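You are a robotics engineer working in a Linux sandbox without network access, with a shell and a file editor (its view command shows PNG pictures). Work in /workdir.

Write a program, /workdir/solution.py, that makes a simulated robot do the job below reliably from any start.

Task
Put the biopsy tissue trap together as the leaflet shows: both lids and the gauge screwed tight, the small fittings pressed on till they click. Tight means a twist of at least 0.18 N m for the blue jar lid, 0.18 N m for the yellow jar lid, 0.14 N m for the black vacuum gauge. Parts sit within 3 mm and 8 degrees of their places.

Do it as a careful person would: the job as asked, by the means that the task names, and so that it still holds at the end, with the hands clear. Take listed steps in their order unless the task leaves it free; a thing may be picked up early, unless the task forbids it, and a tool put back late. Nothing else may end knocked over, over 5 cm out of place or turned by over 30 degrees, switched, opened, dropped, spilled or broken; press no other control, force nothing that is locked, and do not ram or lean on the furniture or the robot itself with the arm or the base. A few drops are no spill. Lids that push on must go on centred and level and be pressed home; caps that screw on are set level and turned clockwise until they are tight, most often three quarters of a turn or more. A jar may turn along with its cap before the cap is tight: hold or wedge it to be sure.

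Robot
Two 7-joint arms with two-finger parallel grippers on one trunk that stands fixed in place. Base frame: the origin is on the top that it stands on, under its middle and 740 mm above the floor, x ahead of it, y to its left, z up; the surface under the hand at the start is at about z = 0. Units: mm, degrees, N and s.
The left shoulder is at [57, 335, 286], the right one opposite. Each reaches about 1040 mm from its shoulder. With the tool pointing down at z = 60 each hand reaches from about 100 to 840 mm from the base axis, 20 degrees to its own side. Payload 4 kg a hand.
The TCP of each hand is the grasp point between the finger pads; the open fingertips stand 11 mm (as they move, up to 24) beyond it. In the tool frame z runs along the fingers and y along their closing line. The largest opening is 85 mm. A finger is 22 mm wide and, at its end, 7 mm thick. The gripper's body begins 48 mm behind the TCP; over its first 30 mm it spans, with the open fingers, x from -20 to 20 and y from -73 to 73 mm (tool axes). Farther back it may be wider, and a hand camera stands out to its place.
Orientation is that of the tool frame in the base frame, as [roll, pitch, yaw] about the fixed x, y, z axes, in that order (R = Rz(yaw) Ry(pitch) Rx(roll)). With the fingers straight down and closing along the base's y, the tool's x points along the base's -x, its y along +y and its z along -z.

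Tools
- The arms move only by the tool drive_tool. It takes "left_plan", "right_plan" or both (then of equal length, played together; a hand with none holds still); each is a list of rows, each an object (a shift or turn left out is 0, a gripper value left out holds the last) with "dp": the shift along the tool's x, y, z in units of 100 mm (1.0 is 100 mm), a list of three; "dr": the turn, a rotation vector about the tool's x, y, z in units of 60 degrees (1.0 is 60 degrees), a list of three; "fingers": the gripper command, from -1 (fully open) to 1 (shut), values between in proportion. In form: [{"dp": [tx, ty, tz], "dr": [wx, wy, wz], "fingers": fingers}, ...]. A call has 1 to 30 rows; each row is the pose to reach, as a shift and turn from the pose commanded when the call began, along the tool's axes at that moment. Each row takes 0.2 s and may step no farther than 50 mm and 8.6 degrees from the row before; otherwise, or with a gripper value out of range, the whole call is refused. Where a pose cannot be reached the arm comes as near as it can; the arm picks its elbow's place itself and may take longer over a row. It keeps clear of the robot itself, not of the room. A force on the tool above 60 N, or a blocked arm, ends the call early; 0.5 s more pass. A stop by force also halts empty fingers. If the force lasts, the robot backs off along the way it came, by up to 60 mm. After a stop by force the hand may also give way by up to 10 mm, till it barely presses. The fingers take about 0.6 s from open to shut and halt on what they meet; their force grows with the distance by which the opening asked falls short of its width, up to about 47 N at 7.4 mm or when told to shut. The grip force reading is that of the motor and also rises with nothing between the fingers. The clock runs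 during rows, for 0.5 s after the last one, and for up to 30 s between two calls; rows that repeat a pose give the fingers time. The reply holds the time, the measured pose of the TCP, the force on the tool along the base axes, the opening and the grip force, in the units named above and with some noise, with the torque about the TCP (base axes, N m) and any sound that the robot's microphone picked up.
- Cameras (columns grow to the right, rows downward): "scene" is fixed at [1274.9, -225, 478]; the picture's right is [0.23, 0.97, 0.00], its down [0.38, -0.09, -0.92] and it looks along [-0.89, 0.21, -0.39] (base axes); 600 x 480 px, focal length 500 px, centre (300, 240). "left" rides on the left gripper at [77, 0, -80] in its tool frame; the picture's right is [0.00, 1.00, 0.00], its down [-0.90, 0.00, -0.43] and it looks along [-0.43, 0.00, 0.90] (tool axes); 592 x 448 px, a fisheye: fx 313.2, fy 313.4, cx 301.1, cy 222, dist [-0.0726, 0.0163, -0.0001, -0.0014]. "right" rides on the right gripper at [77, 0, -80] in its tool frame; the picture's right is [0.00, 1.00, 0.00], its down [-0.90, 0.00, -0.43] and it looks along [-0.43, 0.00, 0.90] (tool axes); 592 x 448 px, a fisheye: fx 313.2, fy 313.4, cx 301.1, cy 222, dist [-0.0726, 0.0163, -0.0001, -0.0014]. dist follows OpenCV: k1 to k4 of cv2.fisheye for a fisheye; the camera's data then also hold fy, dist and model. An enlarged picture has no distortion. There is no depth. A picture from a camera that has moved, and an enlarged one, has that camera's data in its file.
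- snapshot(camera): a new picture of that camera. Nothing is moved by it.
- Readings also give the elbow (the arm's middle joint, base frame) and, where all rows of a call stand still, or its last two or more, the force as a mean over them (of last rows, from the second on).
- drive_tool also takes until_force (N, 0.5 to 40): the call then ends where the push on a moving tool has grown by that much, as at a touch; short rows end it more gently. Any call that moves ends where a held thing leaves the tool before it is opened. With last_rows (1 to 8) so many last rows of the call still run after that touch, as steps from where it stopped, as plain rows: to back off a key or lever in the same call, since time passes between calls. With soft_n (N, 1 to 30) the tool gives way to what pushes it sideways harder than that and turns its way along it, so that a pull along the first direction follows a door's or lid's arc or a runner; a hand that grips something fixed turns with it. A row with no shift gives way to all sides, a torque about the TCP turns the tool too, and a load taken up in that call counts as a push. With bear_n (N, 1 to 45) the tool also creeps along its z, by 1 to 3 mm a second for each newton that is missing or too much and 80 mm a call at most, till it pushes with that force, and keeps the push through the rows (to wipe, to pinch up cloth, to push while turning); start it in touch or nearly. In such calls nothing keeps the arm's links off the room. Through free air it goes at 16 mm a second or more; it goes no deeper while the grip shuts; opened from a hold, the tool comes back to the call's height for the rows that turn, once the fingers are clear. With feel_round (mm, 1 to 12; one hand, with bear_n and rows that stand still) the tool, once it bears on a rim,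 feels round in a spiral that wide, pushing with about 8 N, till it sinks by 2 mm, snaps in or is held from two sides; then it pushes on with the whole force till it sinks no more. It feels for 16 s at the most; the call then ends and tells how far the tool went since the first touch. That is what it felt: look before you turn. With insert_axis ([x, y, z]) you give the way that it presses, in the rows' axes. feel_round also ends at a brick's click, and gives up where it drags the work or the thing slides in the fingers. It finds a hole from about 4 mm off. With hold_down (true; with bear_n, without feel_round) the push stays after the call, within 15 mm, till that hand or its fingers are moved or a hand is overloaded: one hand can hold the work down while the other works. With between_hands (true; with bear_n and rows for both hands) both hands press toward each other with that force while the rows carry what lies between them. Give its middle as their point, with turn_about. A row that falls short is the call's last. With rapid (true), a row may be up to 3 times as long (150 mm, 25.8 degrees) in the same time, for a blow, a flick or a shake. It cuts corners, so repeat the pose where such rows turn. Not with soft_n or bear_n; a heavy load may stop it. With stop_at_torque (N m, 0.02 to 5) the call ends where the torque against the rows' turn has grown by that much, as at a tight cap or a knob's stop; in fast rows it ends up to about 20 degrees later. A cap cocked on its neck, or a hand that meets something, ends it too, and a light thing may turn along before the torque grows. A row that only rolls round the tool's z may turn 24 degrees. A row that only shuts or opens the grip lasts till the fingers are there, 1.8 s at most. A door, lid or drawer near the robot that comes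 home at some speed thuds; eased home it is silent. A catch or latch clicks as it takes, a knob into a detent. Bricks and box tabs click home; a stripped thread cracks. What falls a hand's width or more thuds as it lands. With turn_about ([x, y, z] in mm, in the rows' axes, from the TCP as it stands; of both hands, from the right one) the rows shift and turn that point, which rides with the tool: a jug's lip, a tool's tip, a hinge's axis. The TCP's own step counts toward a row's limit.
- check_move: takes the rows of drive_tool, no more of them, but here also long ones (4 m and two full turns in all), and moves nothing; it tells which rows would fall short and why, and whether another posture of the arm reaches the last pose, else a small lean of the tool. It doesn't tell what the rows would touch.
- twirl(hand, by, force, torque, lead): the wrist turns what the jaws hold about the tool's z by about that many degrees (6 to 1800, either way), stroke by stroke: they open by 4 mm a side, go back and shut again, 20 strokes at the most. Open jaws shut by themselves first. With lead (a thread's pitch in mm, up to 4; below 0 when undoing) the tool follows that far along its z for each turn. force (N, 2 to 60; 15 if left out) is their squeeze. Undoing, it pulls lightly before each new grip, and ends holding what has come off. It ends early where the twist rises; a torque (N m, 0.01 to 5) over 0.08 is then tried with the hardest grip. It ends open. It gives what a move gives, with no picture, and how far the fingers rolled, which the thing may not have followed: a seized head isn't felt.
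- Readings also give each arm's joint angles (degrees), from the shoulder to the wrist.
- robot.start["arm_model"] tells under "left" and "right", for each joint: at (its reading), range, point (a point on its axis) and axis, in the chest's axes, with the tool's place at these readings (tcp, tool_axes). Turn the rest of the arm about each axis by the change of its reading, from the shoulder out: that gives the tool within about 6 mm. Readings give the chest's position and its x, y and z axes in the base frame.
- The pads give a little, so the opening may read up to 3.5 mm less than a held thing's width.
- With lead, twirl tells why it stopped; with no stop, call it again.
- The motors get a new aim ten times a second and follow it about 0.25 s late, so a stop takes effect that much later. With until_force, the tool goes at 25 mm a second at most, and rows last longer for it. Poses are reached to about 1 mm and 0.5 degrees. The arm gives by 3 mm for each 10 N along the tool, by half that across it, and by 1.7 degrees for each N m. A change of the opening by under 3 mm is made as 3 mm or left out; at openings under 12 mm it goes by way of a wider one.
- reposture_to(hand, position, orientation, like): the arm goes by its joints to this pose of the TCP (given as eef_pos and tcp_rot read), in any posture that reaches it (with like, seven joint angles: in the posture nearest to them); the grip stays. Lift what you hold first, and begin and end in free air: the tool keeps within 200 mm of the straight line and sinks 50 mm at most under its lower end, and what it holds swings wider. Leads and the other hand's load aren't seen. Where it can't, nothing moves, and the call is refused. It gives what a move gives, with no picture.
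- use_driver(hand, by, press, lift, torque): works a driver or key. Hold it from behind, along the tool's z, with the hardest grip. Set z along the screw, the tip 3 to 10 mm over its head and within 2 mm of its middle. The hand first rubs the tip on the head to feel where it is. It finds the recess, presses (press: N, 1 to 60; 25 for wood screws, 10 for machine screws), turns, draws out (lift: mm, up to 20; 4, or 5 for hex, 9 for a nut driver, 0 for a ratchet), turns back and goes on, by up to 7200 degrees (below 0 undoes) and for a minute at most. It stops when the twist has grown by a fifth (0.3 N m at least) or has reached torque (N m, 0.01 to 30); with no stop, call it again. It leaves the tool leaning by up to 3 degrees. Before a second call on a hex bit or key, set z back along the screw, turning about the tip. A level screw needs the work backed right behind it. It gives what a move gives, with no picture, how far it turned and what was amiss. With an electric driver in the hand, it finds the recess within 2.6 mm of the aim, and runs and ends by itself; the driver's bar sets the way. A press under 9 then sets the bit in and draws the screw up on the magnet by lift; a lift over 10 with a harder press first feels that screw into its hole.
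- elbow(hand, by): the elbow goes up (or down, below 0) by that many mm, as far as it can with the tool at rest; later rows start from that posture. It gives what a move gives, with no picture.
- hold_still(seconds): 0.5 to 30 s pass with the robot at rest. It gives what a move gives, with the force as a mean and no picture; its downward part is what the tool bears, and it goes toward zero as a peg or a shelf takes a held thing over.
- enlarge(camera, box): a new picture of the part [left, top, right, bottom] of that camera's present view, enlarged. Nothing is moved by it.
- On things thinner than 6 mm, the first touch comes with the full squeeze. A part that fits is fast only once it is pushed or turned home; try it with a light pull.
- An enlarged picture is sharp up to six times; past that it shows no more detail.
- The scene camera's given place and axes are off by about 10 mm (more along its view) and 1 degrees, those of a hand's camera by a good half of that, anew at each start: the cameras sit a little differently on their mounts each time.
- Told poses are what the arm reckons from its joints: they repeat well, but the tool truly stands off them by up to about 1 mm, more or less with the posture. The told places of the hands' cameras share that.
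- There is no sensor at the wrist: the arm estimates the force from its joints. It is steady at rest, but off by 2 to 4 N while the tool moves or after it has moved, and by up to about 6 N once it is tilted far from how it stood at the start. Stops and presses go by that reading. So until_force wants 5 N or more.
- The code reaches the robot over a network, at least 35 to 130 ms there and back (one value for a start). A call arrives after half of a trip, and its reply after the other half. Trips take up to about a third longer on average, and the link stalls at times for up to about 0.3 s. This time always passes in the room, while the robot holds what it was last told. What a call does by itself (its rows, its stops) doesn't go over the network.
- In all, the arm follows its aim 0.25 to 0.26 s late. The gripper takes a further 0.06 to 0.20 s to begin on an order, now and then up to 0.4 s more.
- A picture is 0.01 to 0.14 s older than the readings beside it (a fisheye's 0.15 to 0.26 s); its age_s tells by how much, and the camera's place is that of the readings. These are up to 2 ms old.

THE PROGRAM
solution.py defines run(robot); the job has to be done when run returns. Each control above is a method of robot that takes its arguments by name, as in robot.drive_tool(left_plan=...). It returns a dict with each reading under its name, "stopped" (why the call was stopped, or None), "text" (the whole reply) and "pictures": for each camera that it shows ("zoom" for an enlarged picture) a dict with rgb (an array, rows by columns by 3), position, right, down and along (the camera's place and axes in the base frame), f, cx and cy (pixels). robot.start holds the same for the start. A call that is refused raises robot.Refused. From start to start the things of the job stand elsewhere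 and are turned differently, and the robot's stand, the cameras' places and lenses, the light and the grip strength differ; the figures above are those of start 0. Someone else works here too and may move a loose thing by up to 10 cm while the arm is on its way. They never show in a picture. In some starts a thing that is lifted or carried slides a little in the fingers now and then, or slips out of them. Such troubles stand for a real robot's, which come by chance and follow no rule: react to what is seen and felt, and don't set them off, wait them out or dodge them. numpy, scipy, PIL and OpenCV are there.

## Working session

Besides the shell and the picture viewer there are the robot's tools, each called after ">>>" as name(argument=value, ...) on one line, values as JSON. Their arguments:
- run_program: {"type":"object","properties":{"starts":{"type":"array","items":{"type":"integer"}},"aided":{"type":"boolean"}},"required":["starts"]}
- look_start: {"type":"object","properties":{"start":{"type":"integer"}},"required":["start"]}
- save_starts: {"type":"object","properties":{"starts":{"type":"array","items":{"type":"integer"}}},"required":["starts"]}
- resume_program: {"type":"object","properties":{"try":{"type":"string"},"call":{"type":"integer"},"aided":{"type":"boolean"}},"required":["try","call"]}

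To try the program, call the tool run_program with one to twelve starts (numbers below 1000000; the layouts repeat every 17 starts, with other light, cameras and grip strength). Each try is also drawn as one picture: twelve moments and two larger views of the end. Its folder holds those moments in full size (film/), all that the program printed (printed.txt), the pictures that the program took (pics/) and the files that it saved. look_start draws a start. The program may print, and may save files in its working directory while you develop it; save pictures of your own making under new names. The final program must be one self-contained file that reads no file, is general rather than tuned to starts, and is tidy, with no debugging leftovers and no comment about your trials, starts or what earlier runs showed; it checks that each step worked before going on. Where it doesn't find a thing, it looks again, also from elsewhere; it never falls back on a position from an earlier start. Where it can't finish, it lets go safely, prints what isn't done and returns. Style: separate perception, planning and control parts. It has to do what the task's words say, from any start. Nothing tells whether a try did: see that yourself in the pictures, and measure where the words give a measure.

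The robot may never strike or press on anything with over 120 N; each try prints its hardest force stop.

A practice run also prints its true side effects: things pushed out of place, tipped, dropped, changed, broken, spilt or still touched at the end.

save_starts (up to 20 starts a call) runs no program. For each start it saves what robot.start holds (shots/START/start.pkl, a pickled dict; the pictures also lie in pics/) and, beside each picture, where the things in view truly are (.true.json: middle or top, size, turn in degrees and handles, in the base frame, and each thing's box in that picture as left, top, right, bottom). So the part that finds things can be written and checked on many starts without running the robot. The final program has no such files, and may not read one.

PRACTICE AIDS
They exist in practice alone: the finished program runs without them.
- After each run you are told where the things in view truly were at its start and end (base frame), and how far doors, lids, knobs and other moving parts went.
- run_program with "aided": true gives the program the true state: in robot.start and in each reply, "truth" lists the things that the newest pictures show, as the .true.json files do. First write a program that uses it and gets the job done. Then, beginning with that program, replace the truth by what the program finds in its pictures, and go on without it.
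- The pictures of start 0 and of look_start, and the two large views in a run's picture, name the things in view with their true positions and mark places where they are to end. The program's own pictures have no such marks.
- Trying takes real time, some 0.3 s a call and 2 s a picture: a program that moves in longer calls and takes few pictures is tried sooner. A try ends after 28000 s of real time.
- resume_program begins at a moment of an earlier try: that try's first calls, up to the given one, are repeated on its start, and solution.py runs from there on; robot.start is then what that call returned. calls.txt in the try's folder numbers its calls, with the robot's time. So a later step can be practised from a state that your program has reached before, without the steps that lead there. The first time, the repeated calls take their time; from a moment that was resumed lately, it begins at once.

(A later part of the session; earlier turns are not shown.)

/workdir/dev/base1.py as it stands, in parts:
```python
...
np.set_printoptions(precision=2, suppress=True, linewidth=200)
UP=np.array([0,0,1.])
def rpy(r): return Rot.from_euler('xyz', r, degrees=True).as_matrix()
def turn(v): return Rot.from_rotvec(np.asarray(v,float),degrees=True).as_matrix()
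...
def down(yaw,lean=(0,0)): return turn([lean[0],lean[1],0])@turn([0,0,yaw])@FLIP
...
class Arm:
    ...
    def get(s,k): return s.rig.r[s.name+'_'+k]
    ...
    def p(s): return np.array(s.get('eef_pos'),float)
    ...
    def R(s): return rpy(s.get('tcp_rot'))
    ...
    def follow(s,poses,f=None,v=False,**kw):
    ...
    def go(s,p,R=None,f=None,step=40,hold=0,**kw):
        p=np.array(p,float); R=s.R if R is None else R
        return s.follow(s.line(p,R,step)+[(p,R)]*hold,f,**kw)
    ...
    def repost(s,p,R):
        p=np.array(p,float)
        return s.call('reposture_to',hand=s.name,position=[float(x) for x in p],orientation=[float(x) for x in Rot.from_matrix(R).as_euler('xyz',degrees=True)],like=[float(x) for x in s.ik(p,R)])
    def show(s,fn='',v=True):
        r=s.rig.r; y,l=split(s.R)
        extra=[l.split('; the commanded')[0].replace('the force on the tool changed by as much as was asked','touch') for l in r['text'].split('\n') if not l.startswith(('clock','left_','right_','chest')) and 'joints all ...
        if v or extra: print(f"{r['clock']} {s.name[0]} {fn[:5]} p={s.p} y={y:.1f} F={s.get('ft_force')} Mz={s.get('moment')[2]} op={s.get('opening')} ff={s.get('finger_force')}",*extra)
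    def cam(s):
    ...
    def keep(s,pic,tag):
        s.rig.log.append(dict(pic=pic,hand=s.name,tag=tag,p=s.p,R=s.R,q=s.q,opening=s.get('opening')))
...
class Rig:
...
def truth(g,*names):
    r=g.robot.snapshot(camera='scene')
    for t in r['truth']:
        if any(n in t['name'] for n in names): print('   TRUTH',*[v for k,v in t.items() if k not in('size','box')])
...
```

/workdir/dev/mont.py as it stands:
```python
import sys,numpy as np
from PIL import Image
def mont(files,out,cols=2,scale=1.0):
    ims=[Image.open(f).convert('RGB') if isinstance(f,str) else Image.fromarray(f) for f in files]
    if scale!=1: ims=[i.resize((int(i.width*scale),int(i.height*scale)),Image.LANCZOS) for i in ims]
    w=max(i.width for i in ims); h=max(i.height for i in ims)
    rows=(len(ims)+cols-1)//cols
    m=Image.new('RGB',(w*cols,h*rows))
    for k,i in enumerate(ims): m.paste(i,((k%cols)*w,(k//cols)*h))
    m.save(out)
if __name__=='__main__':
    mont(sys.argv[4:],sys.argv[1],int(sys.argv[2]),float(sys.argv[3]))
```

```bash
cd /workdir && python3 dev/mont.py /tmp/a.png 4 0.62 runs/004_start0/pics/0{20,21,22,23,24,25,27,28}_zoom.png; tail -25 runs/004_start0/solution.py; tail -32 runs/006_start0/solution.py
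```

```text
    # stand from above with the right hand
    h.go('right',[430,15,200],down(180),hold=1)
    robot.snapshot(camera='right')
    zoom(h,'right',C('trap stand'),110)
    look(h,'right',C('trap stand'),34,45,300)
    zoom(h,'right',C('trap stand'),90)
    h.go('right',[450,-150,250],down(180))
    look(h,'right',[620,-170,40],10,45,330)
    for n in ['collecting jar','overflow jar','green tissue basket','white float cage','blue jar lid']:
        zoom(h,'right',C(n),50)
    h.go('right',[480,-300,330],down(180))
    h.go('left',[300,250,250],down(180))
    h.go('left',[300,250,250],down(90))
    look(h,'left',[240,150,15],-80,45,260)
    for n in ['orange float','white air filter','silver hose barb','black vacuum gauge','red regulator knob','brass silencer']:
        zoom(h,'left',C(n),30)
    h.go('left',[240,230,140],down(90),hold=1)
    zoom(h,'left',C('purple check valve'),30)
    zoom(h,'left',C('grey link pipe'),55)
    h.go('left',[150,100,140],down(90),hold=1)
    zoom(h,'left',C('white air filter'),30)
    zoom(h,'left',C('brass silencer'),30)
    h.go('left',[250,200,200],down(90),hold=1)
    look(h,'left',C('grey link pipe'),-74,42,240)
    zoom(h,'left',C('grey link pipe'),50)
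    g=Rig(robot); L,Rt=g.L,g.Rt
    T={t['name']:t for t in robot.start['truth']}
    C=lambda n: np.array(T[n]['centre'])
    L.go(L.p+[0,0,70]); Rt.go(Rt.p+[0,0,90])
    L.repost([400,420,340],down(15)); Rt.repost([450,-150,340],down(25))
    S=C('trap stand')
    for A,other,park,y0 in [(Rt,L,[450,-350,340],45),(L,Rt,[400,420,340],-40)]:
        A.go([430,15,340])
        for yaw in [-135,-45,45,135]:
            A.view(S,y0+yaw,290); A.zoom(S,115,'stand')
        for lean in [(22,22),(-22,-22)] :
            A.view(S,y0,290,(lean[0],-12)); A.zoom(S,115,'stand')
        if A is Rt:
            for yaw,lean in [(20,(0,0)),(-100,(0,0)),(170,(0,-15))]:
                A.view([600,-170,40],yaw,300,lean)
                for n in ['collecting jar','overflow jar','green tissue basket','white float cage','blue jar lid']:
                    A.zoom(C(n),52,n)
            A.view(C('yellow jar lid'),170,220,(0,-15)); A.zoom(C('yellow jar lid'),35,'yellow jar lid')
            A.view(C('yellow jar lid'),40,220); A.zoom(C('yellow jar lid'),35,'yellow jar lid')
            A.go([450,-50,340],down(30)); A.go(park)
        else:
            for yaw,lean in [(-45,(0,0)),(45,(-12,18)),(-140,(15,-10))]:
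                A.view([250,170,15],yaw,270,lean)
                for n in ['orange float','white air filter','silver hose barb','black vacuum gauge','red regulator knob','brass silencer','purple check valve','grey link pipe']:
                    A.zoom(C(n),60 if 'pipe' in n else 32,n)
            A.go([400,200,250],down(0))
    # the hand itself, from the scene camera
    for yaw,f in [(80,-1),(-10,-1),(-10,1),(80,1)]:
        L.go([600,50,200],down(yaw),f=f,hold=4); L.fine([600,50,200],down(yaw))
        c=robot.start['pictures']['scene']; u=proj(c,[600,50,300])[0]
        L.keep(robot.enlarge(camera='scene',box=[u[0]-125,u[1]-100,u[0]+125,u[1]+100])['pictures']['zoom'],'hand')
    g.save(); print('real',time.time()-t0)
```

View /tmp/a.png

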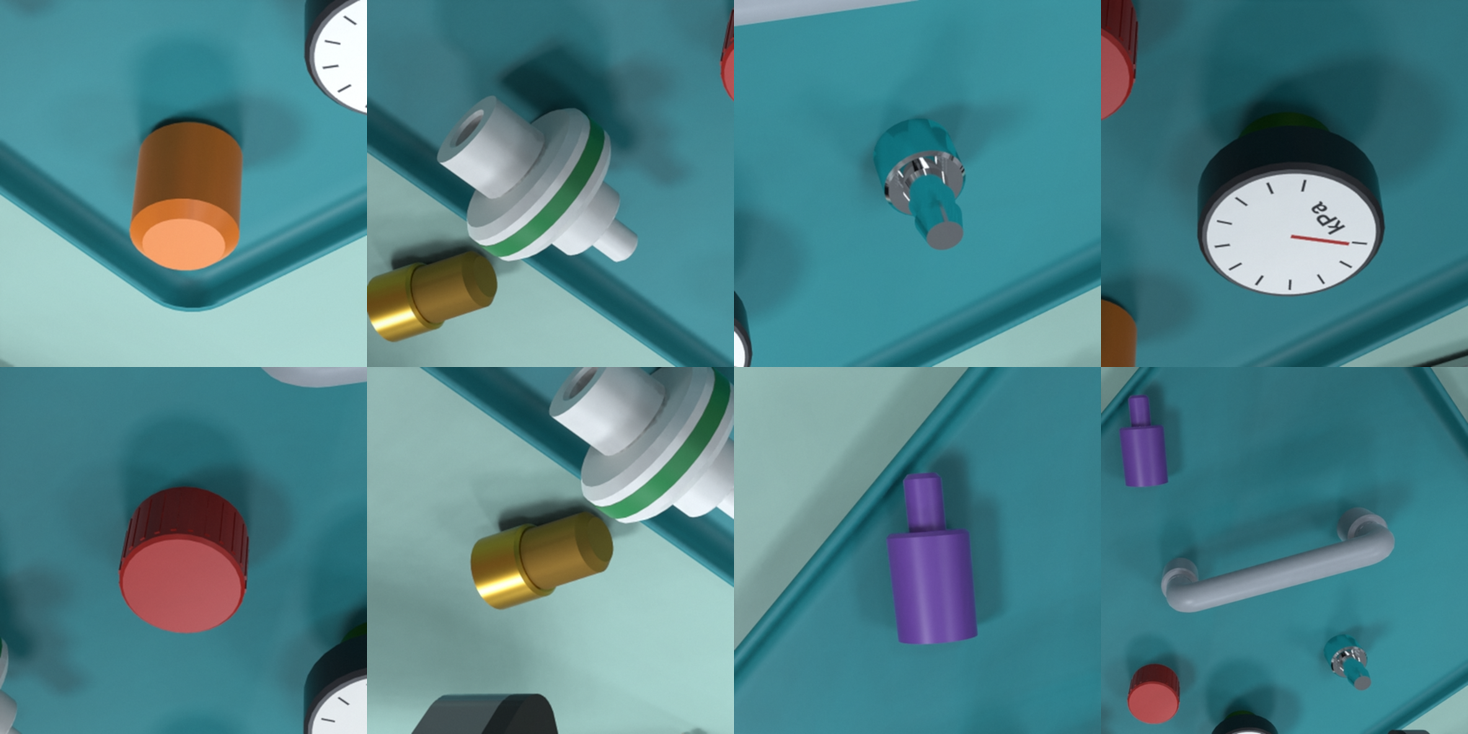

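```bash
cd /workdir && python3 - <<'EOF'
import pickle,sys
sys.path.insert(0,'dev')
from mont import mont
d=pickle.load(open('runs/006_start0/log.pkl','rb'))
H=[l for l in d['log'] if l['tag']=='hand']
mont([h['pic']['rgb'] for h in H],'/tmp/a.png',2,1.2)
for h in H: print(h['p'],h['pic']['f'],h['pic']['position'])
print([(l['hand'][0],l['tag']) for l in d['log']])
EOF
```

```text
[599.5  49.7 199.7] 1200.1 [1274.9 -225.   478. ]
[599.   49.4 200.5] 1200.1 [1274.9 -225.   478. ]
[600.2  49.6 199.8] 1200.1 [1274.9 -225.   478. ]
[600.   49.9 200.7] 1200.1 [1274.9 -225.   478. ]
[('r', 'stand'), ('r', 'stand'), ('r', 'stand'), ('r', 'stand'), ('r', 'stand'), ('r', 'stand'), ('r', 'collecting jar'), ('r', 'overflow jar'), ('r', 'green tissue basket'), ('r', 'white float cage'), ('r', 'blue jar lid'), ('r', 'collecting jar'), ('r', 'overflow jar'), ('r', 'green tissue basket'), ('r', 'white float cage'), ('r', 'blue jar lid'), ('r', 'collecting jar'), ('r', 'overflow jar'), ('r', 'green tissue basket'), ('r', 'white float cage'), ('r', 'blue jar lid'), ('r', 'yellow jar lid'), ('r', 'yellow jar lid'), ('l', 'stand'), ('l', 'stand'), ('l', 'stand'), ('l', 'stand'), ('l', 'stand'), ('l', 'stand'), ('l', 'orange float'), ('l', 'white air filter'), ('l', 'silver hose barb'), ('l', 'black vacuum gauge'), ('l', 'red regulator knob'), ('l', 'brass silencer'), ('l', 'purple check valve'), ('l', 'grey link pipe'), ('l', 'orange float'), ('l', 'white air filter'), ('l', 'silver hose barb'), ('l', 'black vacuum gauge'), ('l', 'red regulator knob'), ('l', 'brass silencer'), ('l', 'purple check valve'), ('l', 'grey link pipe'), ('l', 'orange float'), ('l', 'white air filter'), ('l', 'silver hose barb'), ('l', 'black vacuum gauge'), ('l', 'red regulator knob'), ('l', 'brass silencer'), ('l',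 'purple check valve'), ('l', 'grey link pipe'), ('l', 'hand'), ('l', 'hand'), ('l', 'hand'), ('l', 'hand')]
```

View /tmp/a.png

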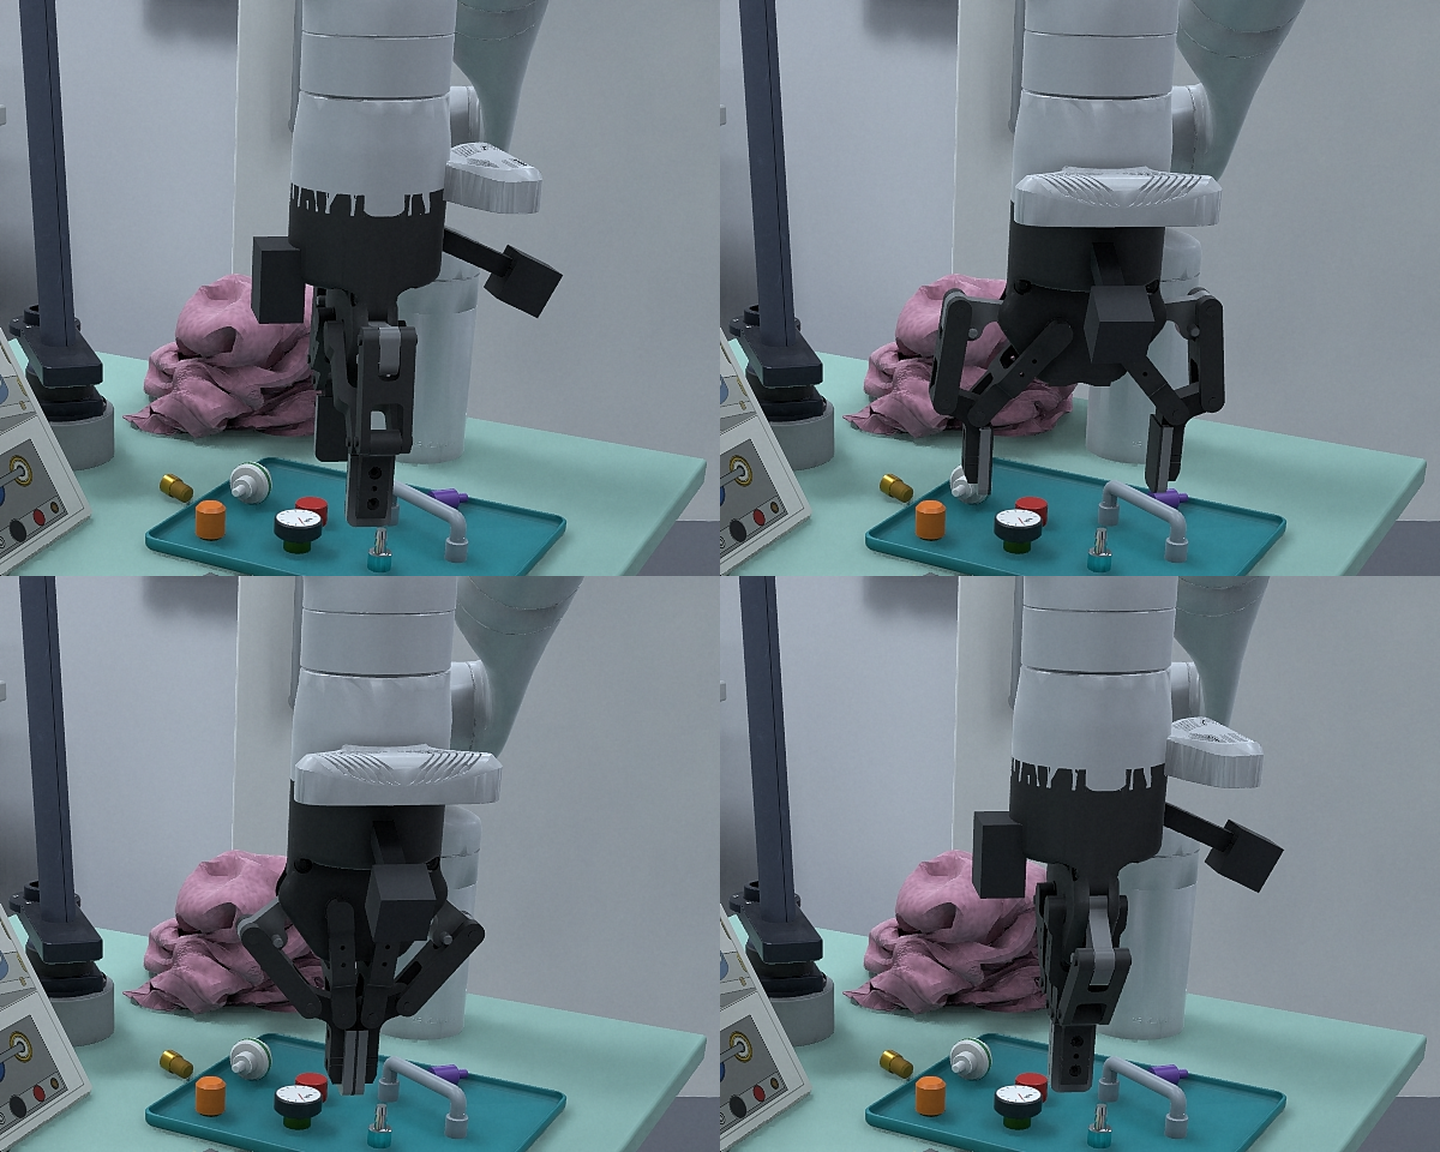

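```bash
mkdir -p /workdir/src && cd /workdir && cat > dev/e14.py <<'EOF'
def pose(yaw,pitch=0): return down(yaw)@turn([0,pitch,0])
def run(robot):
    g=Rig(robot); R=pose(0,10); truth={}
    def note(r):
        for t in r.get('truth',[]): truth.setdefault(t['name'],t)
    note(robot.start)
    st=lambda A,x,y: np.array([x,y*A.side,470])-R@[77,0,-80]
    for A in (g.L,g.Rt): A.follow([(A.p+[0,0,(380-A.p[2])*k/4],A.R) for k in range(1,5)])
    for A in (g.L,g.Rt): A.repost(st(A,420,400),R)
    for A in (g.L,g.Rt):
        for x,y in [(420,400),(740,200),(580,150),(390,150),(200,170)]:
            A.go(st(A,x,y),R,hold=1)
            if np.linalg.norm(A.p-st(A,x,y))>3: print('short',x,y)
            r=robot.snapshot(camera=A.name); note(r); A.keep(r['pictures'][A.name],'fish')
            for x0 in (70,300):
                A.keep(robot.enlarge(camera=A.name,box=[x0,30,x0+230,260])['pictures']['zoom'],'tile')
        print(A.q)
        A.go(st(A,420,400),R)
    pickle.dump(dict(log=g.log,truth=list(truth.values())),open('log.pkl','wb'))
    print(len(truth),g.r['clock'])
EOF
cat dev/base1.py dev/e14.py > solution.py
```

```text
(no output)
```

>>> run_program(starts=[0,2,28], aided=true)

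```text
start 0: the program ran to its end; ended at 47 s after 46 calls; force stops 0; side effects: none; picture: runs/025_start0/film.png
truly, at the start (base frame, mm): trap stand middle [411.0, 15.0, 16.0], turned 124.0 degrees; collecting jar middle [578.0, -256.0, 39.0], turned 135.0 degrees; overflow jar middle [508.0, -185.0, 32.0], turned 135.0 degrees; green tissue basket middle [641.0, -194.0, 42.0], turned 135.0 degrees; white float cage middle [610.0, -71.0, 35.0], turned 42.0 degrees; orange float middle [231.0, 81.0, 18.0], turned 135.0 degrees; grey link pipe middle [275.0, 244.0, 24.0], turned -164.0 degrees; blue jar lid middle [706.0, -129.0, 20.0], turned 135.0 degrees; yellow jar lid middle [540.0, 121.0, 16.0], turned -150.0 degrees; purple check valve middle [220.0, 293.0, 13.0], turned -176.0 degrees; white air filter middle [171.0, 131.0, 22.0], turned 45.0 degrees; silver hose barb middle [318.0, 191.0, 20.0], turned 135.0 degrees; black vacuum gauge middle [269.0, 141.0, 17.0], turned 135.0 degrees; red regulator knob middle [221.0, 170.0, 13.0], turned 42.0 degrees; brass silencer middle [135.0, 78.0, 9.0], turned 25.0 degrees; trap leaflet middle [257.0, -212.0, 133.0], turned 139.0 degrees
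truly, at the end (base frame, mm): trap stand middle [411.0, 15.0, 16.0], turned 124.0 degrees; collecting jar middle [578.0, -256.0, 39.0], turned 135.0 degrees; overflow jar middle [508.0, -185.0, 32.0], turned 135.0 degrees; green tissue basket middle [641.0, -194.0, 42.0], turned 135.0 degrees; white float cage middle [610.0, -71.0, 35.0], turned 42.0 degrees; orange float middle [231.0, 81.0, 18.0], turned 135.0 degrees; grey link pipe middle [275.0, 244.0, 24.0], turned -164.0 degrees; blue jar lid middle [706.0, -129.0, 20.0], turned 135.0 degrees; yellow jar lid middle [540.0, 121.0, 16.0], turned -150.0 degrees; purple check valve middle [220.0, 293.0, 13.0], turned -176.0 degrees; white air filter middle [171.0, 131.0, 22.0], turned 45.0 degrees; silver hose barb middle [318.0, 191.0, 20.0], turned 135.0 degrees; black vacuum gauge middle [269.0, 141.0, 17.0], turned 135.0 degrees; red regulator knob middle [221.0, 170.0, 13.0], turned 42.0 degrees; brass silencer middle [135.0, 78.0, 9.0], turned 25.0 degrees; trap leaflet middle [257.0, -212.0, 133.0], turned 139.0 degrees
10.9 l repos p=[358.5 400.3 377.5] y=0.0 F=[-1.6, -1.6, 0.1] Mz=-0.04 op=85.1 ff=0.0
17.9 r repos p=[ 357.7 -400.5  377.7] y=0.1 F=[1.5, 3.1, -0.1] Mz=-0.08 op=85.1 ff=0.1
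[ 26.  -26.3 -26.8 109.7  -3.7  87.8 -51. ]
[ 26.  -26.2 -26.9 109.7  -3.8  87.7 -51.1]
17 47.2

start 2: the program ran to its end; ended at 45 s after 46 calls; force stops 0; side effects: none; picture: runs/025_start2/film.png
truly, at the start (base frame, mm): trap stand middle [436.0, 35.0, 16.0], turned -55.0 degrees; collecting jar middle [168.0, -154.0, 39.0], turned 45.0 degrees; overflow jar middle [239.0, -83.0, 32.0], turned 45.0 degrees; green tissue basket middle [231.0, -216.0, 42.0], turned 45.0 degrees; white float cage middle [341.0, -53.0, 31.0], turned 147.0 degrees; orange float middle [505.0, 194.0, 18.0], turned 45.0 degrees; grey link pipe middle [793.0, 120.0, 20.0], turned -113.0 degrees; blue jar lid middle [296.0, -281.0, 20.0], turned 45.0 degrees; yellow jar lid middle [575.0, -73.0, 16.0], turned 123.0 degrees; purple check valve middle [617.0, 266.0, 13.0], turned -93.0 degrees; white air filter middle [560.0, 340.0, 19.0], turned 168.0 degrees; silver hose barb middle [615.0, 106.0, 20.0], turned 45.0 degrees; black vacuum gauge middle [566.0, 156.0, 17.0], turned 45.0 degrees; red regulator knob middle [519.0, 291.0, 9.0], turned -138.0 degrees; brass silencer middle [589.0, 235.0, 13.0], turned 136.0 degrees; trap leaflet middle [287.0, 241.0, 133.0], turned 45.0 degrees
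truly, at the end (base frame, mm): trap stand middle [436.0, 35.0, 16.0], turned -55.0 degrees; collecting jar middle [168.0, -154.0, 39.0], turned 45.0 degrees; overflow jar middle [239.0, -83.0, 32.0], turned 45.0 degrees; green tissue basket middle [231.0, -216.0, 42.0], turned 45.0 degrees; white float cage middle [341.0, -53.0, 31.0], turned 147.0 degrees; orange float middle [505.0, 194.0, 18.0], turned 45.0 degrees; grey link pipe middle [793.0, 120.0, 20.0], turned -113.0 degrees; blue jar lid middle [296.0, -281.0, 20.0], turned 45.0 degrees; yellow jar lid middle [575.0, -73.0, 16.0], turned 123.0 degrees; purple check valve middle [617.0, 266.0, 13.0], turned -93.0 degrees; white air filter middle [560.0, 340.0, 19.0], turned 168.0 degrees; silver hose barb middle [615.0, 106.0, 20.0], turned 45.0 degrees; black vacuum gauge middle [566.0, 156.0, 17.0], turned 45.0 degrees; red regulator knob middle [519.0, 291.0, 9.0], turned -138.0 degrees; brass silencer middle [589.0, 235.0, 13.0], turned 136.0 degrees; trap leaflet middle [287.0, 241.0, 133.0], turned 45.0 degrees
9.9 l repos p=[357.8 400.6 377.8] y=0.1 F=[-1.4, -1.3, 0.5] Mz=-0.15 op=85.2 ff=0.0
17.1 r repos p=[ 357.9 -400.1  377.8] y=-0.0 F=[0.6, -0.2, 1.9] Mz=0.11 op=85.2 ff=0.1
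[ 25.6 -26.3 -27.1 109.7  -3.8  87.8 -51.1]
[ 26.2 -26.3 -26.6 109.8  -3.7  87.6 -51.1]
17 44.9

start 28: the program ran to its end; ended at 43 s after 46 calls; force stops 0; side effects: none; picture: runs/025_start28/film.png
truly, at the start (base frame, mm): trap stand middle [355.0, -42.0, 16.0], turned 63.0 degrees; collecting jar middle [543.0, -291.0, 39.0], turned 135.0 degrees; overflow jar middle [472.0, -221.0, 32.0], turned 135.0 degrees; green tissue basket middle [605.0, -229.0, 42.0], turned 135.0 degrees; white float cage middle [573.0, -88.0, 35.0], turned -163.0 degrees; orange float middle [195.0, 45.0, 18.0], turned 135.0 degrees; grey link pipe middle [248.0, 314.0, 23.0], turned 71.0 degrees; blue jar lid middle [670.0, -164.0, 20.0], turned 135.0 degrees; yellow jar lid middle [506.0, 32.0, 16.0], turned 38.0 degrees; purple check valve middle [99.0, 32.0, 9.0], turned -65.0 degrees; white air filter middle [123.0, 115.0, 22.0], turned 55.0 degrees; silver hose barb middle [283.0, 156.0, 20.0], turned 135.0 degrees; black vacuum gauge middle [233.0, 106.0, 17.0], turned 135.0 degrees; red regulator knob middle [203.0, 175.0, 13.0], turned 64.0 degrees; brass silencer middle [62.0, 66.0, 9.0], turned -87.0 degrees; trap leaflet middle [200.0, -216.0, 133.0], turned 133.0 degrees
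truly, at the end (base frame, mm): trap stand middle [355.0, -42.0, 16.0], turned 63.0 degrees; collecting jar middle [543.0, -291.0, 39.0], turned 135.0 degrees; overflow jar middle [472.0, -221.0, 32.0], turned 135.0 degrees; green tissue basket middle [605.0, -229.0, 42.0], turned 135.0 degrees; white float cage middle [573.0, -88.0, 35.0], turned -163.0 degrees; orange float middle [195.0, 45.0, 18.0], turned 135.0 degrees; grey link pipe middle [248.0, 314.0, 23.0], turned 71.0 degrees; blue jar lid middle [670.0, -164.0, 20.0], turned 135.0 degrees; yellow jar lid middle [506.0, 32.0, 16.0], turned 38.0 degrees; purple check valve middle [99.0, 32.0, 9.0], turned -65.0 degrees; white air filter middle [123.0, 115.0, 22.0], turned 55.0 degrees; silver hose barb middle [283.0, 156.0, 20.0], turned 135.0 degrees; black vacuum gauge middle [233.0, 106.0, 17.0], turned 135.0 degrees; red regulator knob middle [203.0, 175.0, 13.0], turned 64.0 degrees; brass silencer middle [62.0, 66.0, 9.0], turned -87.0 degrees; trap leaflet middle [200.0, -216.0, 133.0], turned 133.0 degrees
1.4 l drive p=[500.7 211.2 380.7] y=180.0 F=[-0.3, -0.4, -2.3] Mz=-0.01 op=85.1 ff=0.0 head pan, tilt: [3.1, 62.2]
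2.9 r drive p=[ 435.6 -145.4  380.5] y=-180.0 F=[2.7, -0.9, -2.8] Mz=-0.05 op=85.1 ff=0.1 head pan, tilt: [3.1, 62.2]
10.4 l repos p=[358.3 400.2 377.9] y=0.2 F=[0.9, 1.1, -0.5] Mz=-0.1 op=85.1 ff=0.1 head pan, tilt: [3.1, 62.2]
17.4 r repos p=[ 357.9 -400.1  378.1] y=0.0 F=[2.2, -0.2, -1.5] Mz=-0.05 op=85.1 ff=0.0 head pan, tilt: [3.1, 62.2]
18.4 l drive p=[357.9 400.1 377.9] y=-0.3 F=[0.9, 1.1, -1.2] Mz=-0.13 op=85.1 ff=0.0 head pan, tilt: [3.1, 62.2]
21.5 l drive p=[677.3 199.  376.1] y=-0.3 F=[0.1, -0.9, -0.2] Mz=-0.05 op=85.1 ff=0.0 head pan, tilt: [3.1, 62.2]
23.4 l drive p=[517.5 149.8 376.8] y=-0.3 F=[0.3, 0.0, -1.1] Mz=-0.12 op=85.1 ff=0.1 head pan, tilt: [3.1, 62.2]
25.5 l drive p=[327.4 149.8 377.4] y=0.2 F=[-0.3, -1.4, 0.0] Mz=-0.13 op=85.1 ff=0.0 head pan, tilt: [3.1, 62.2]
27.4 l drive p=[138.  169.9 377.4] y=0.2 F=[0.1, 0.6, -0.3] Mz=-0.1 op=85.1 ff=0.0 head pan, tilt: [3.1, 62.2]
[ 26.7 -26.1 -26.5 109.8  -3.6  87.7 -51.7]
30.5 l drive p=[358.3 398.8 378.7] y=0.1 F=[0.4, 1.1, -0.5] Mz=-0.1 op=85.1 ff=0.0 head pan, tilt: [3.1, 62.2]
31.4 r drive p=[ 357.8 -400.   377.9] y=0.1 F=[2.3, -0.5, -1.1] Mz=0.12 op=85.1 ff=0.0 head pan, tilt: [3.1, 62.2]
34.5 r drive p=[ 678.4 -200.7  377.3] y=0.1 F=[0.0, -1.1, -2.5] Mz=0.12 op=85.1 ff=0.1 head pan, tilt: [3.1, 62.2]
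36.5 r drive p=[ 517.8 -150.1  377.4] y=0.0 F=[1.9, 0.1, 0.1] Mz=0.07 op=85.1 ff=0.0 head pan, tilt: [3.1, 62.2]
38.4 r drive p=[ 328.1 -149.7  377.5] y=0.0 F=[2.5, -0.3, -1.7] Mz=-0.04 op=85.1 ff=0.1 head pan, tilt: [3.1, 62.2]
40.3 r drive p=[ 138.1 -169.8  377.6] y=0.0 F=[3.3, -0.1, -2.0] Mz=0.13 op=85.1 ff=0.0 head pan, tilt: [3.1, 62.2]
[ 26.2 -26.4 -26.6 109.8  -3.8  87.6 -51.1]
43.4 r drive p=[ 358.  -399.4  378.1] y=-0.3 F=[1.4, -0.6, -1.3] Mz=-0.02 op=85.1 ff=0.0 head pan, tilt: [3.1, 62.2]
17 43.4
```

```bash
ls /workdir/runs | tail -3
```

```text
025_start0
025_start2
025_start28
```

```bash
cd /workdir && python3 - <<'EOF'
import pickle,sys
sys.path.insert(0,'dev')
from mont import mont
d=pickle.load(open('runs/025_start28/log.pkl','rb'))
mont([h['pic']['rgb'] for h in d['log'] if h['tag']=='fish'],'/tmp/a.png',4,.75)
mont([h['pic']['rgb'] for h in d['log'] if h['tag']=='tile'],'/tmp/b.png',5,.62)
print([(h['pic']['rgb'].shape,h['pic']['f'],h['pic']['cx'],h['pic']['cy']) for h in d['log'][:3]], d['log'][0]['pic'].keys())
print([(t['name'],t['centre'],t['size'],t['yaw']) for t in d['truth'] if 'tray' in t['name']], [t['name'] for t in d['truth']])
EOF
```

```text
[((448, 592, 3), 313.2, 301.1, 222.0), ((592, 592, 3), 474.1, 593.5, 504.4), ((592, 592, 3), 479.9, 1.7, 505.1)] dict_keys(['position', 'right', 'down', 'along', 'f', 'cx', 'cy', 'fy', 'dist', 'model', 'age_s', 'rgb'])
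[('trap jar tray', [573.0, -191.0, 6.0], [220.0, 280.0, 12.0], 135.0)] ['trap stand', 'collecting jar', 'overflow jar', 'green tissue basket', 'white float cage', 'orange float', 'grey link pipe', 'blue jar lid', 'yellow jar lid', 'purple check valve', 'white air filter', 'silver hose barb', 'black vacuum gauge', 'red regulator knob', 'brass silencer', 'trap leaflet', 'trap jar tray']
```

View /tmp/a.png

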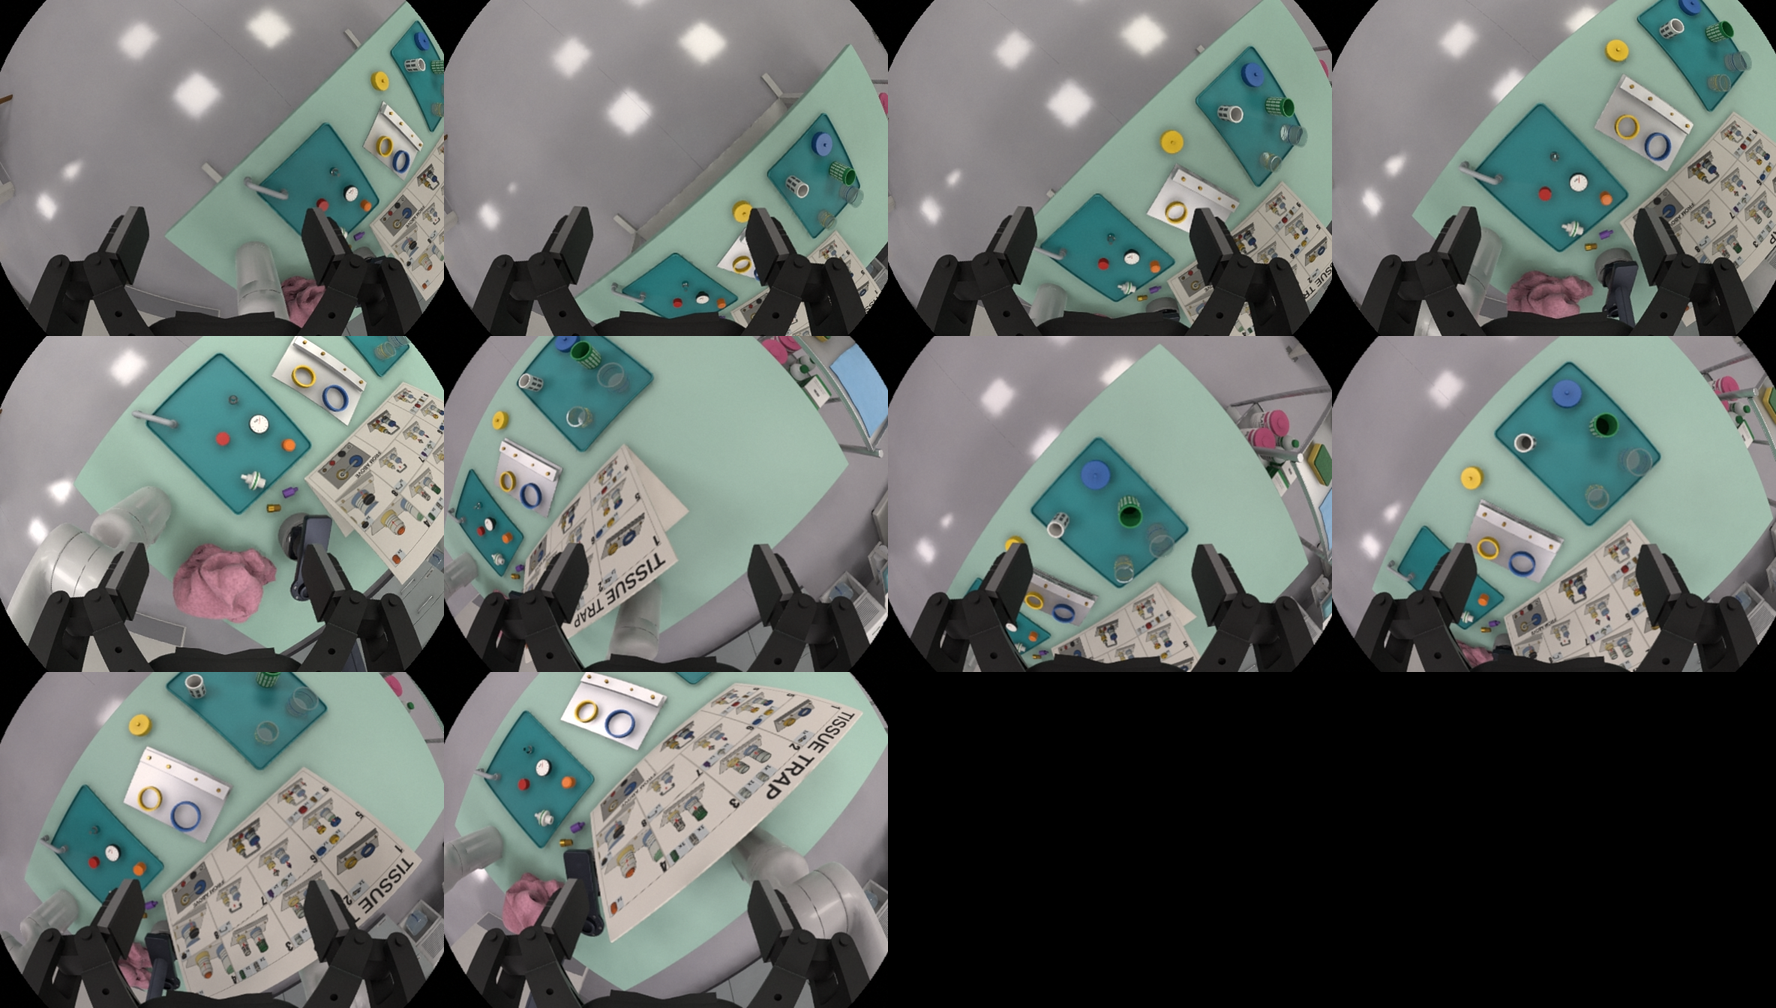

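View /tmp/b.png

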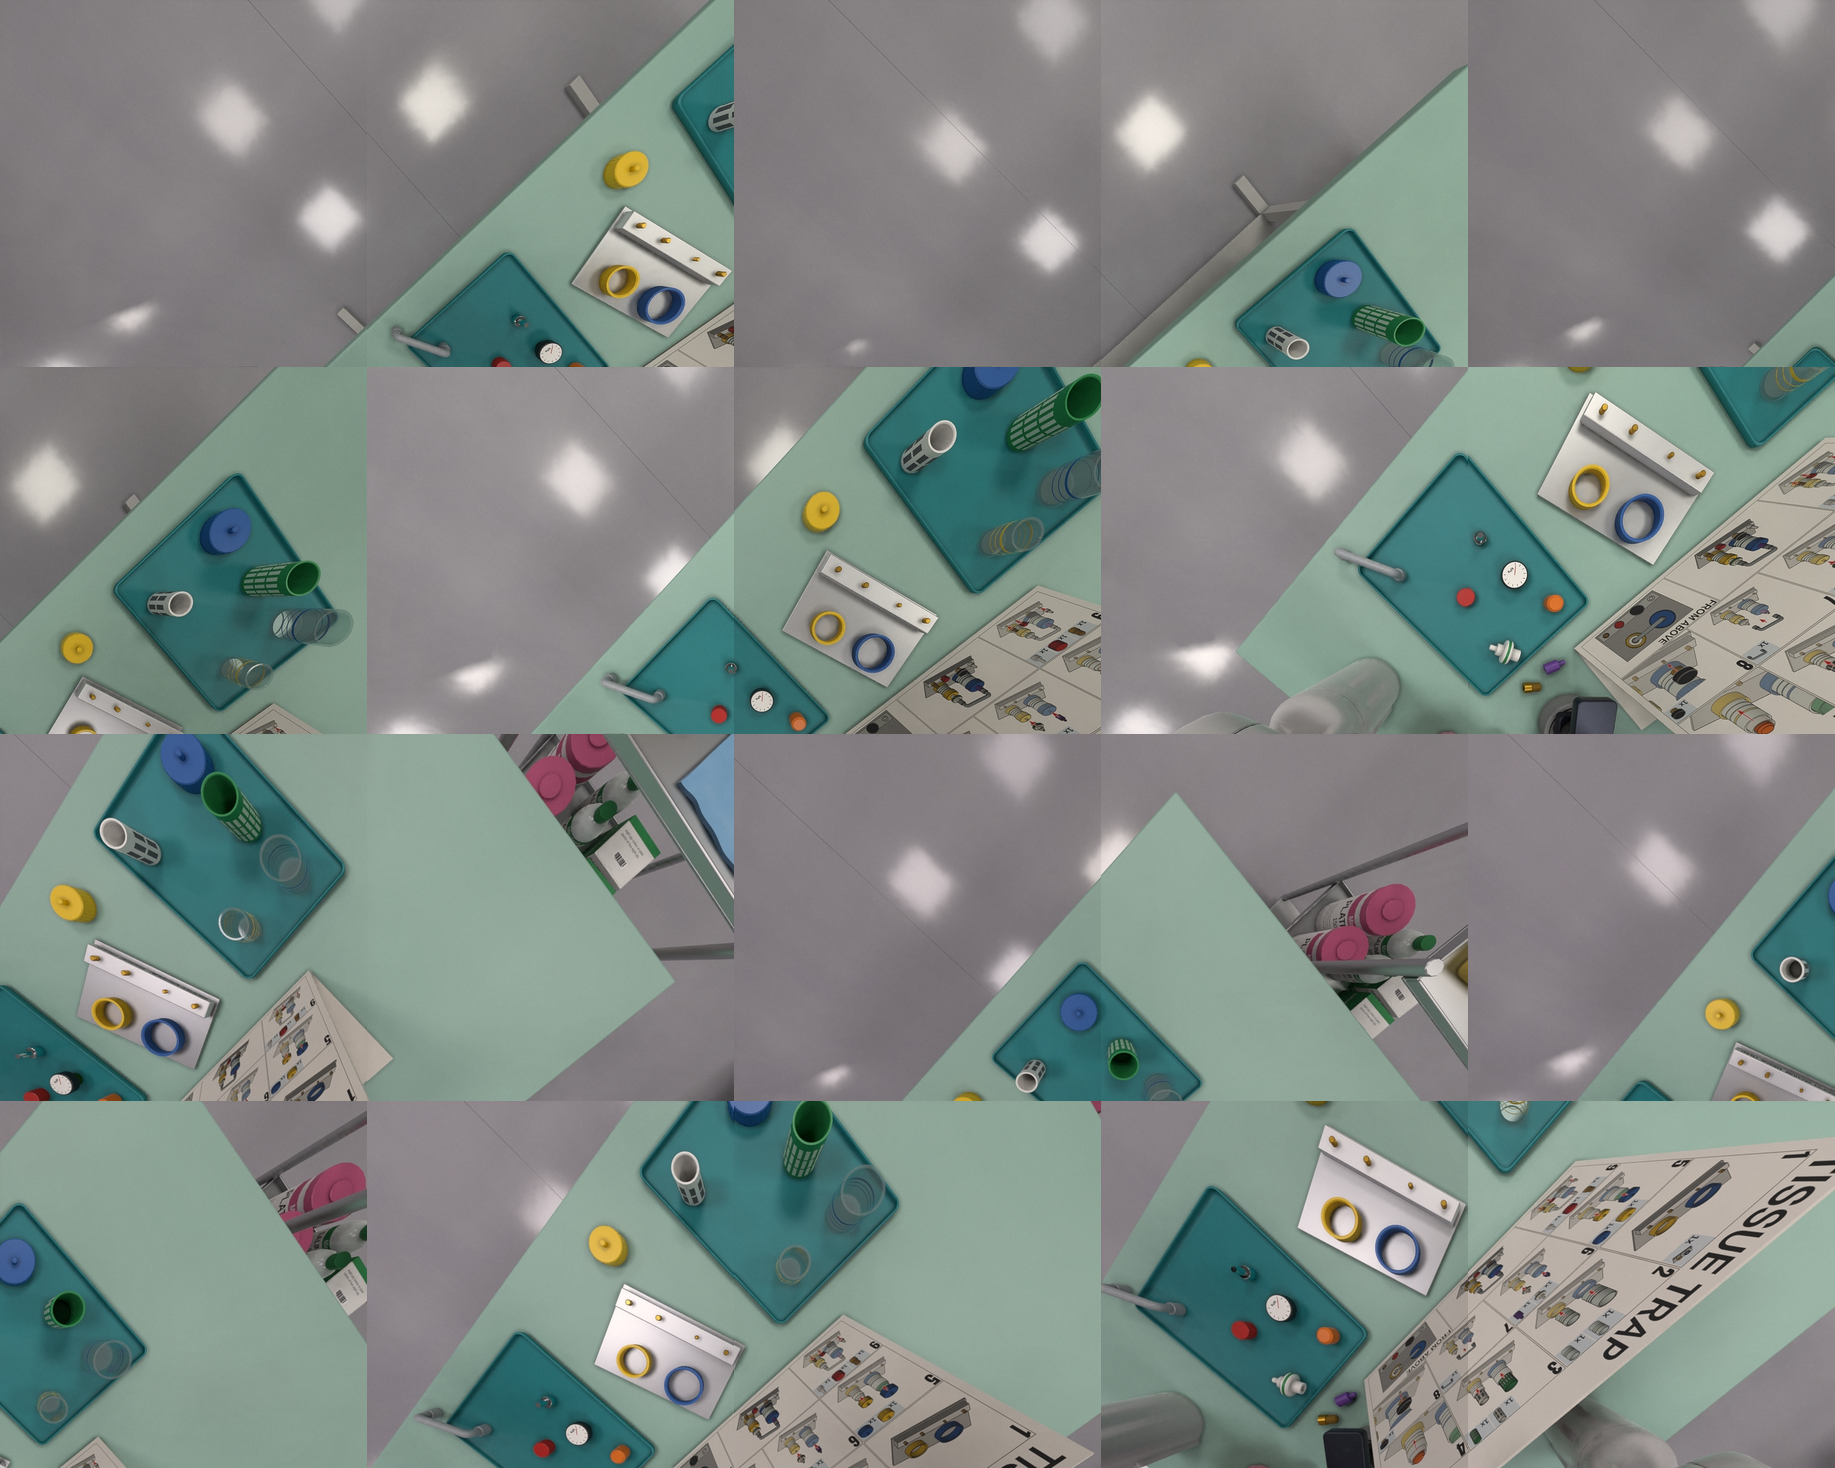

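```bash
cd /workdir && sed -i "s/if v or extra: print/if 'out of reach' in r['text'] or (v and not QUIET) or (not QUIET and [e for e in extra if 'head pan' not in e]): print/; s/^UP=np.array/QUIET=False\nUP=np.array/" dev/base1.py && sed -i 's/^def run(robot):/QUIET=True\ndef run(robot):/; /print(A.q)/d' dev/e14.py && cat dev/base1.py dev/e14.py > solution.py
```

```text
(no output)
```

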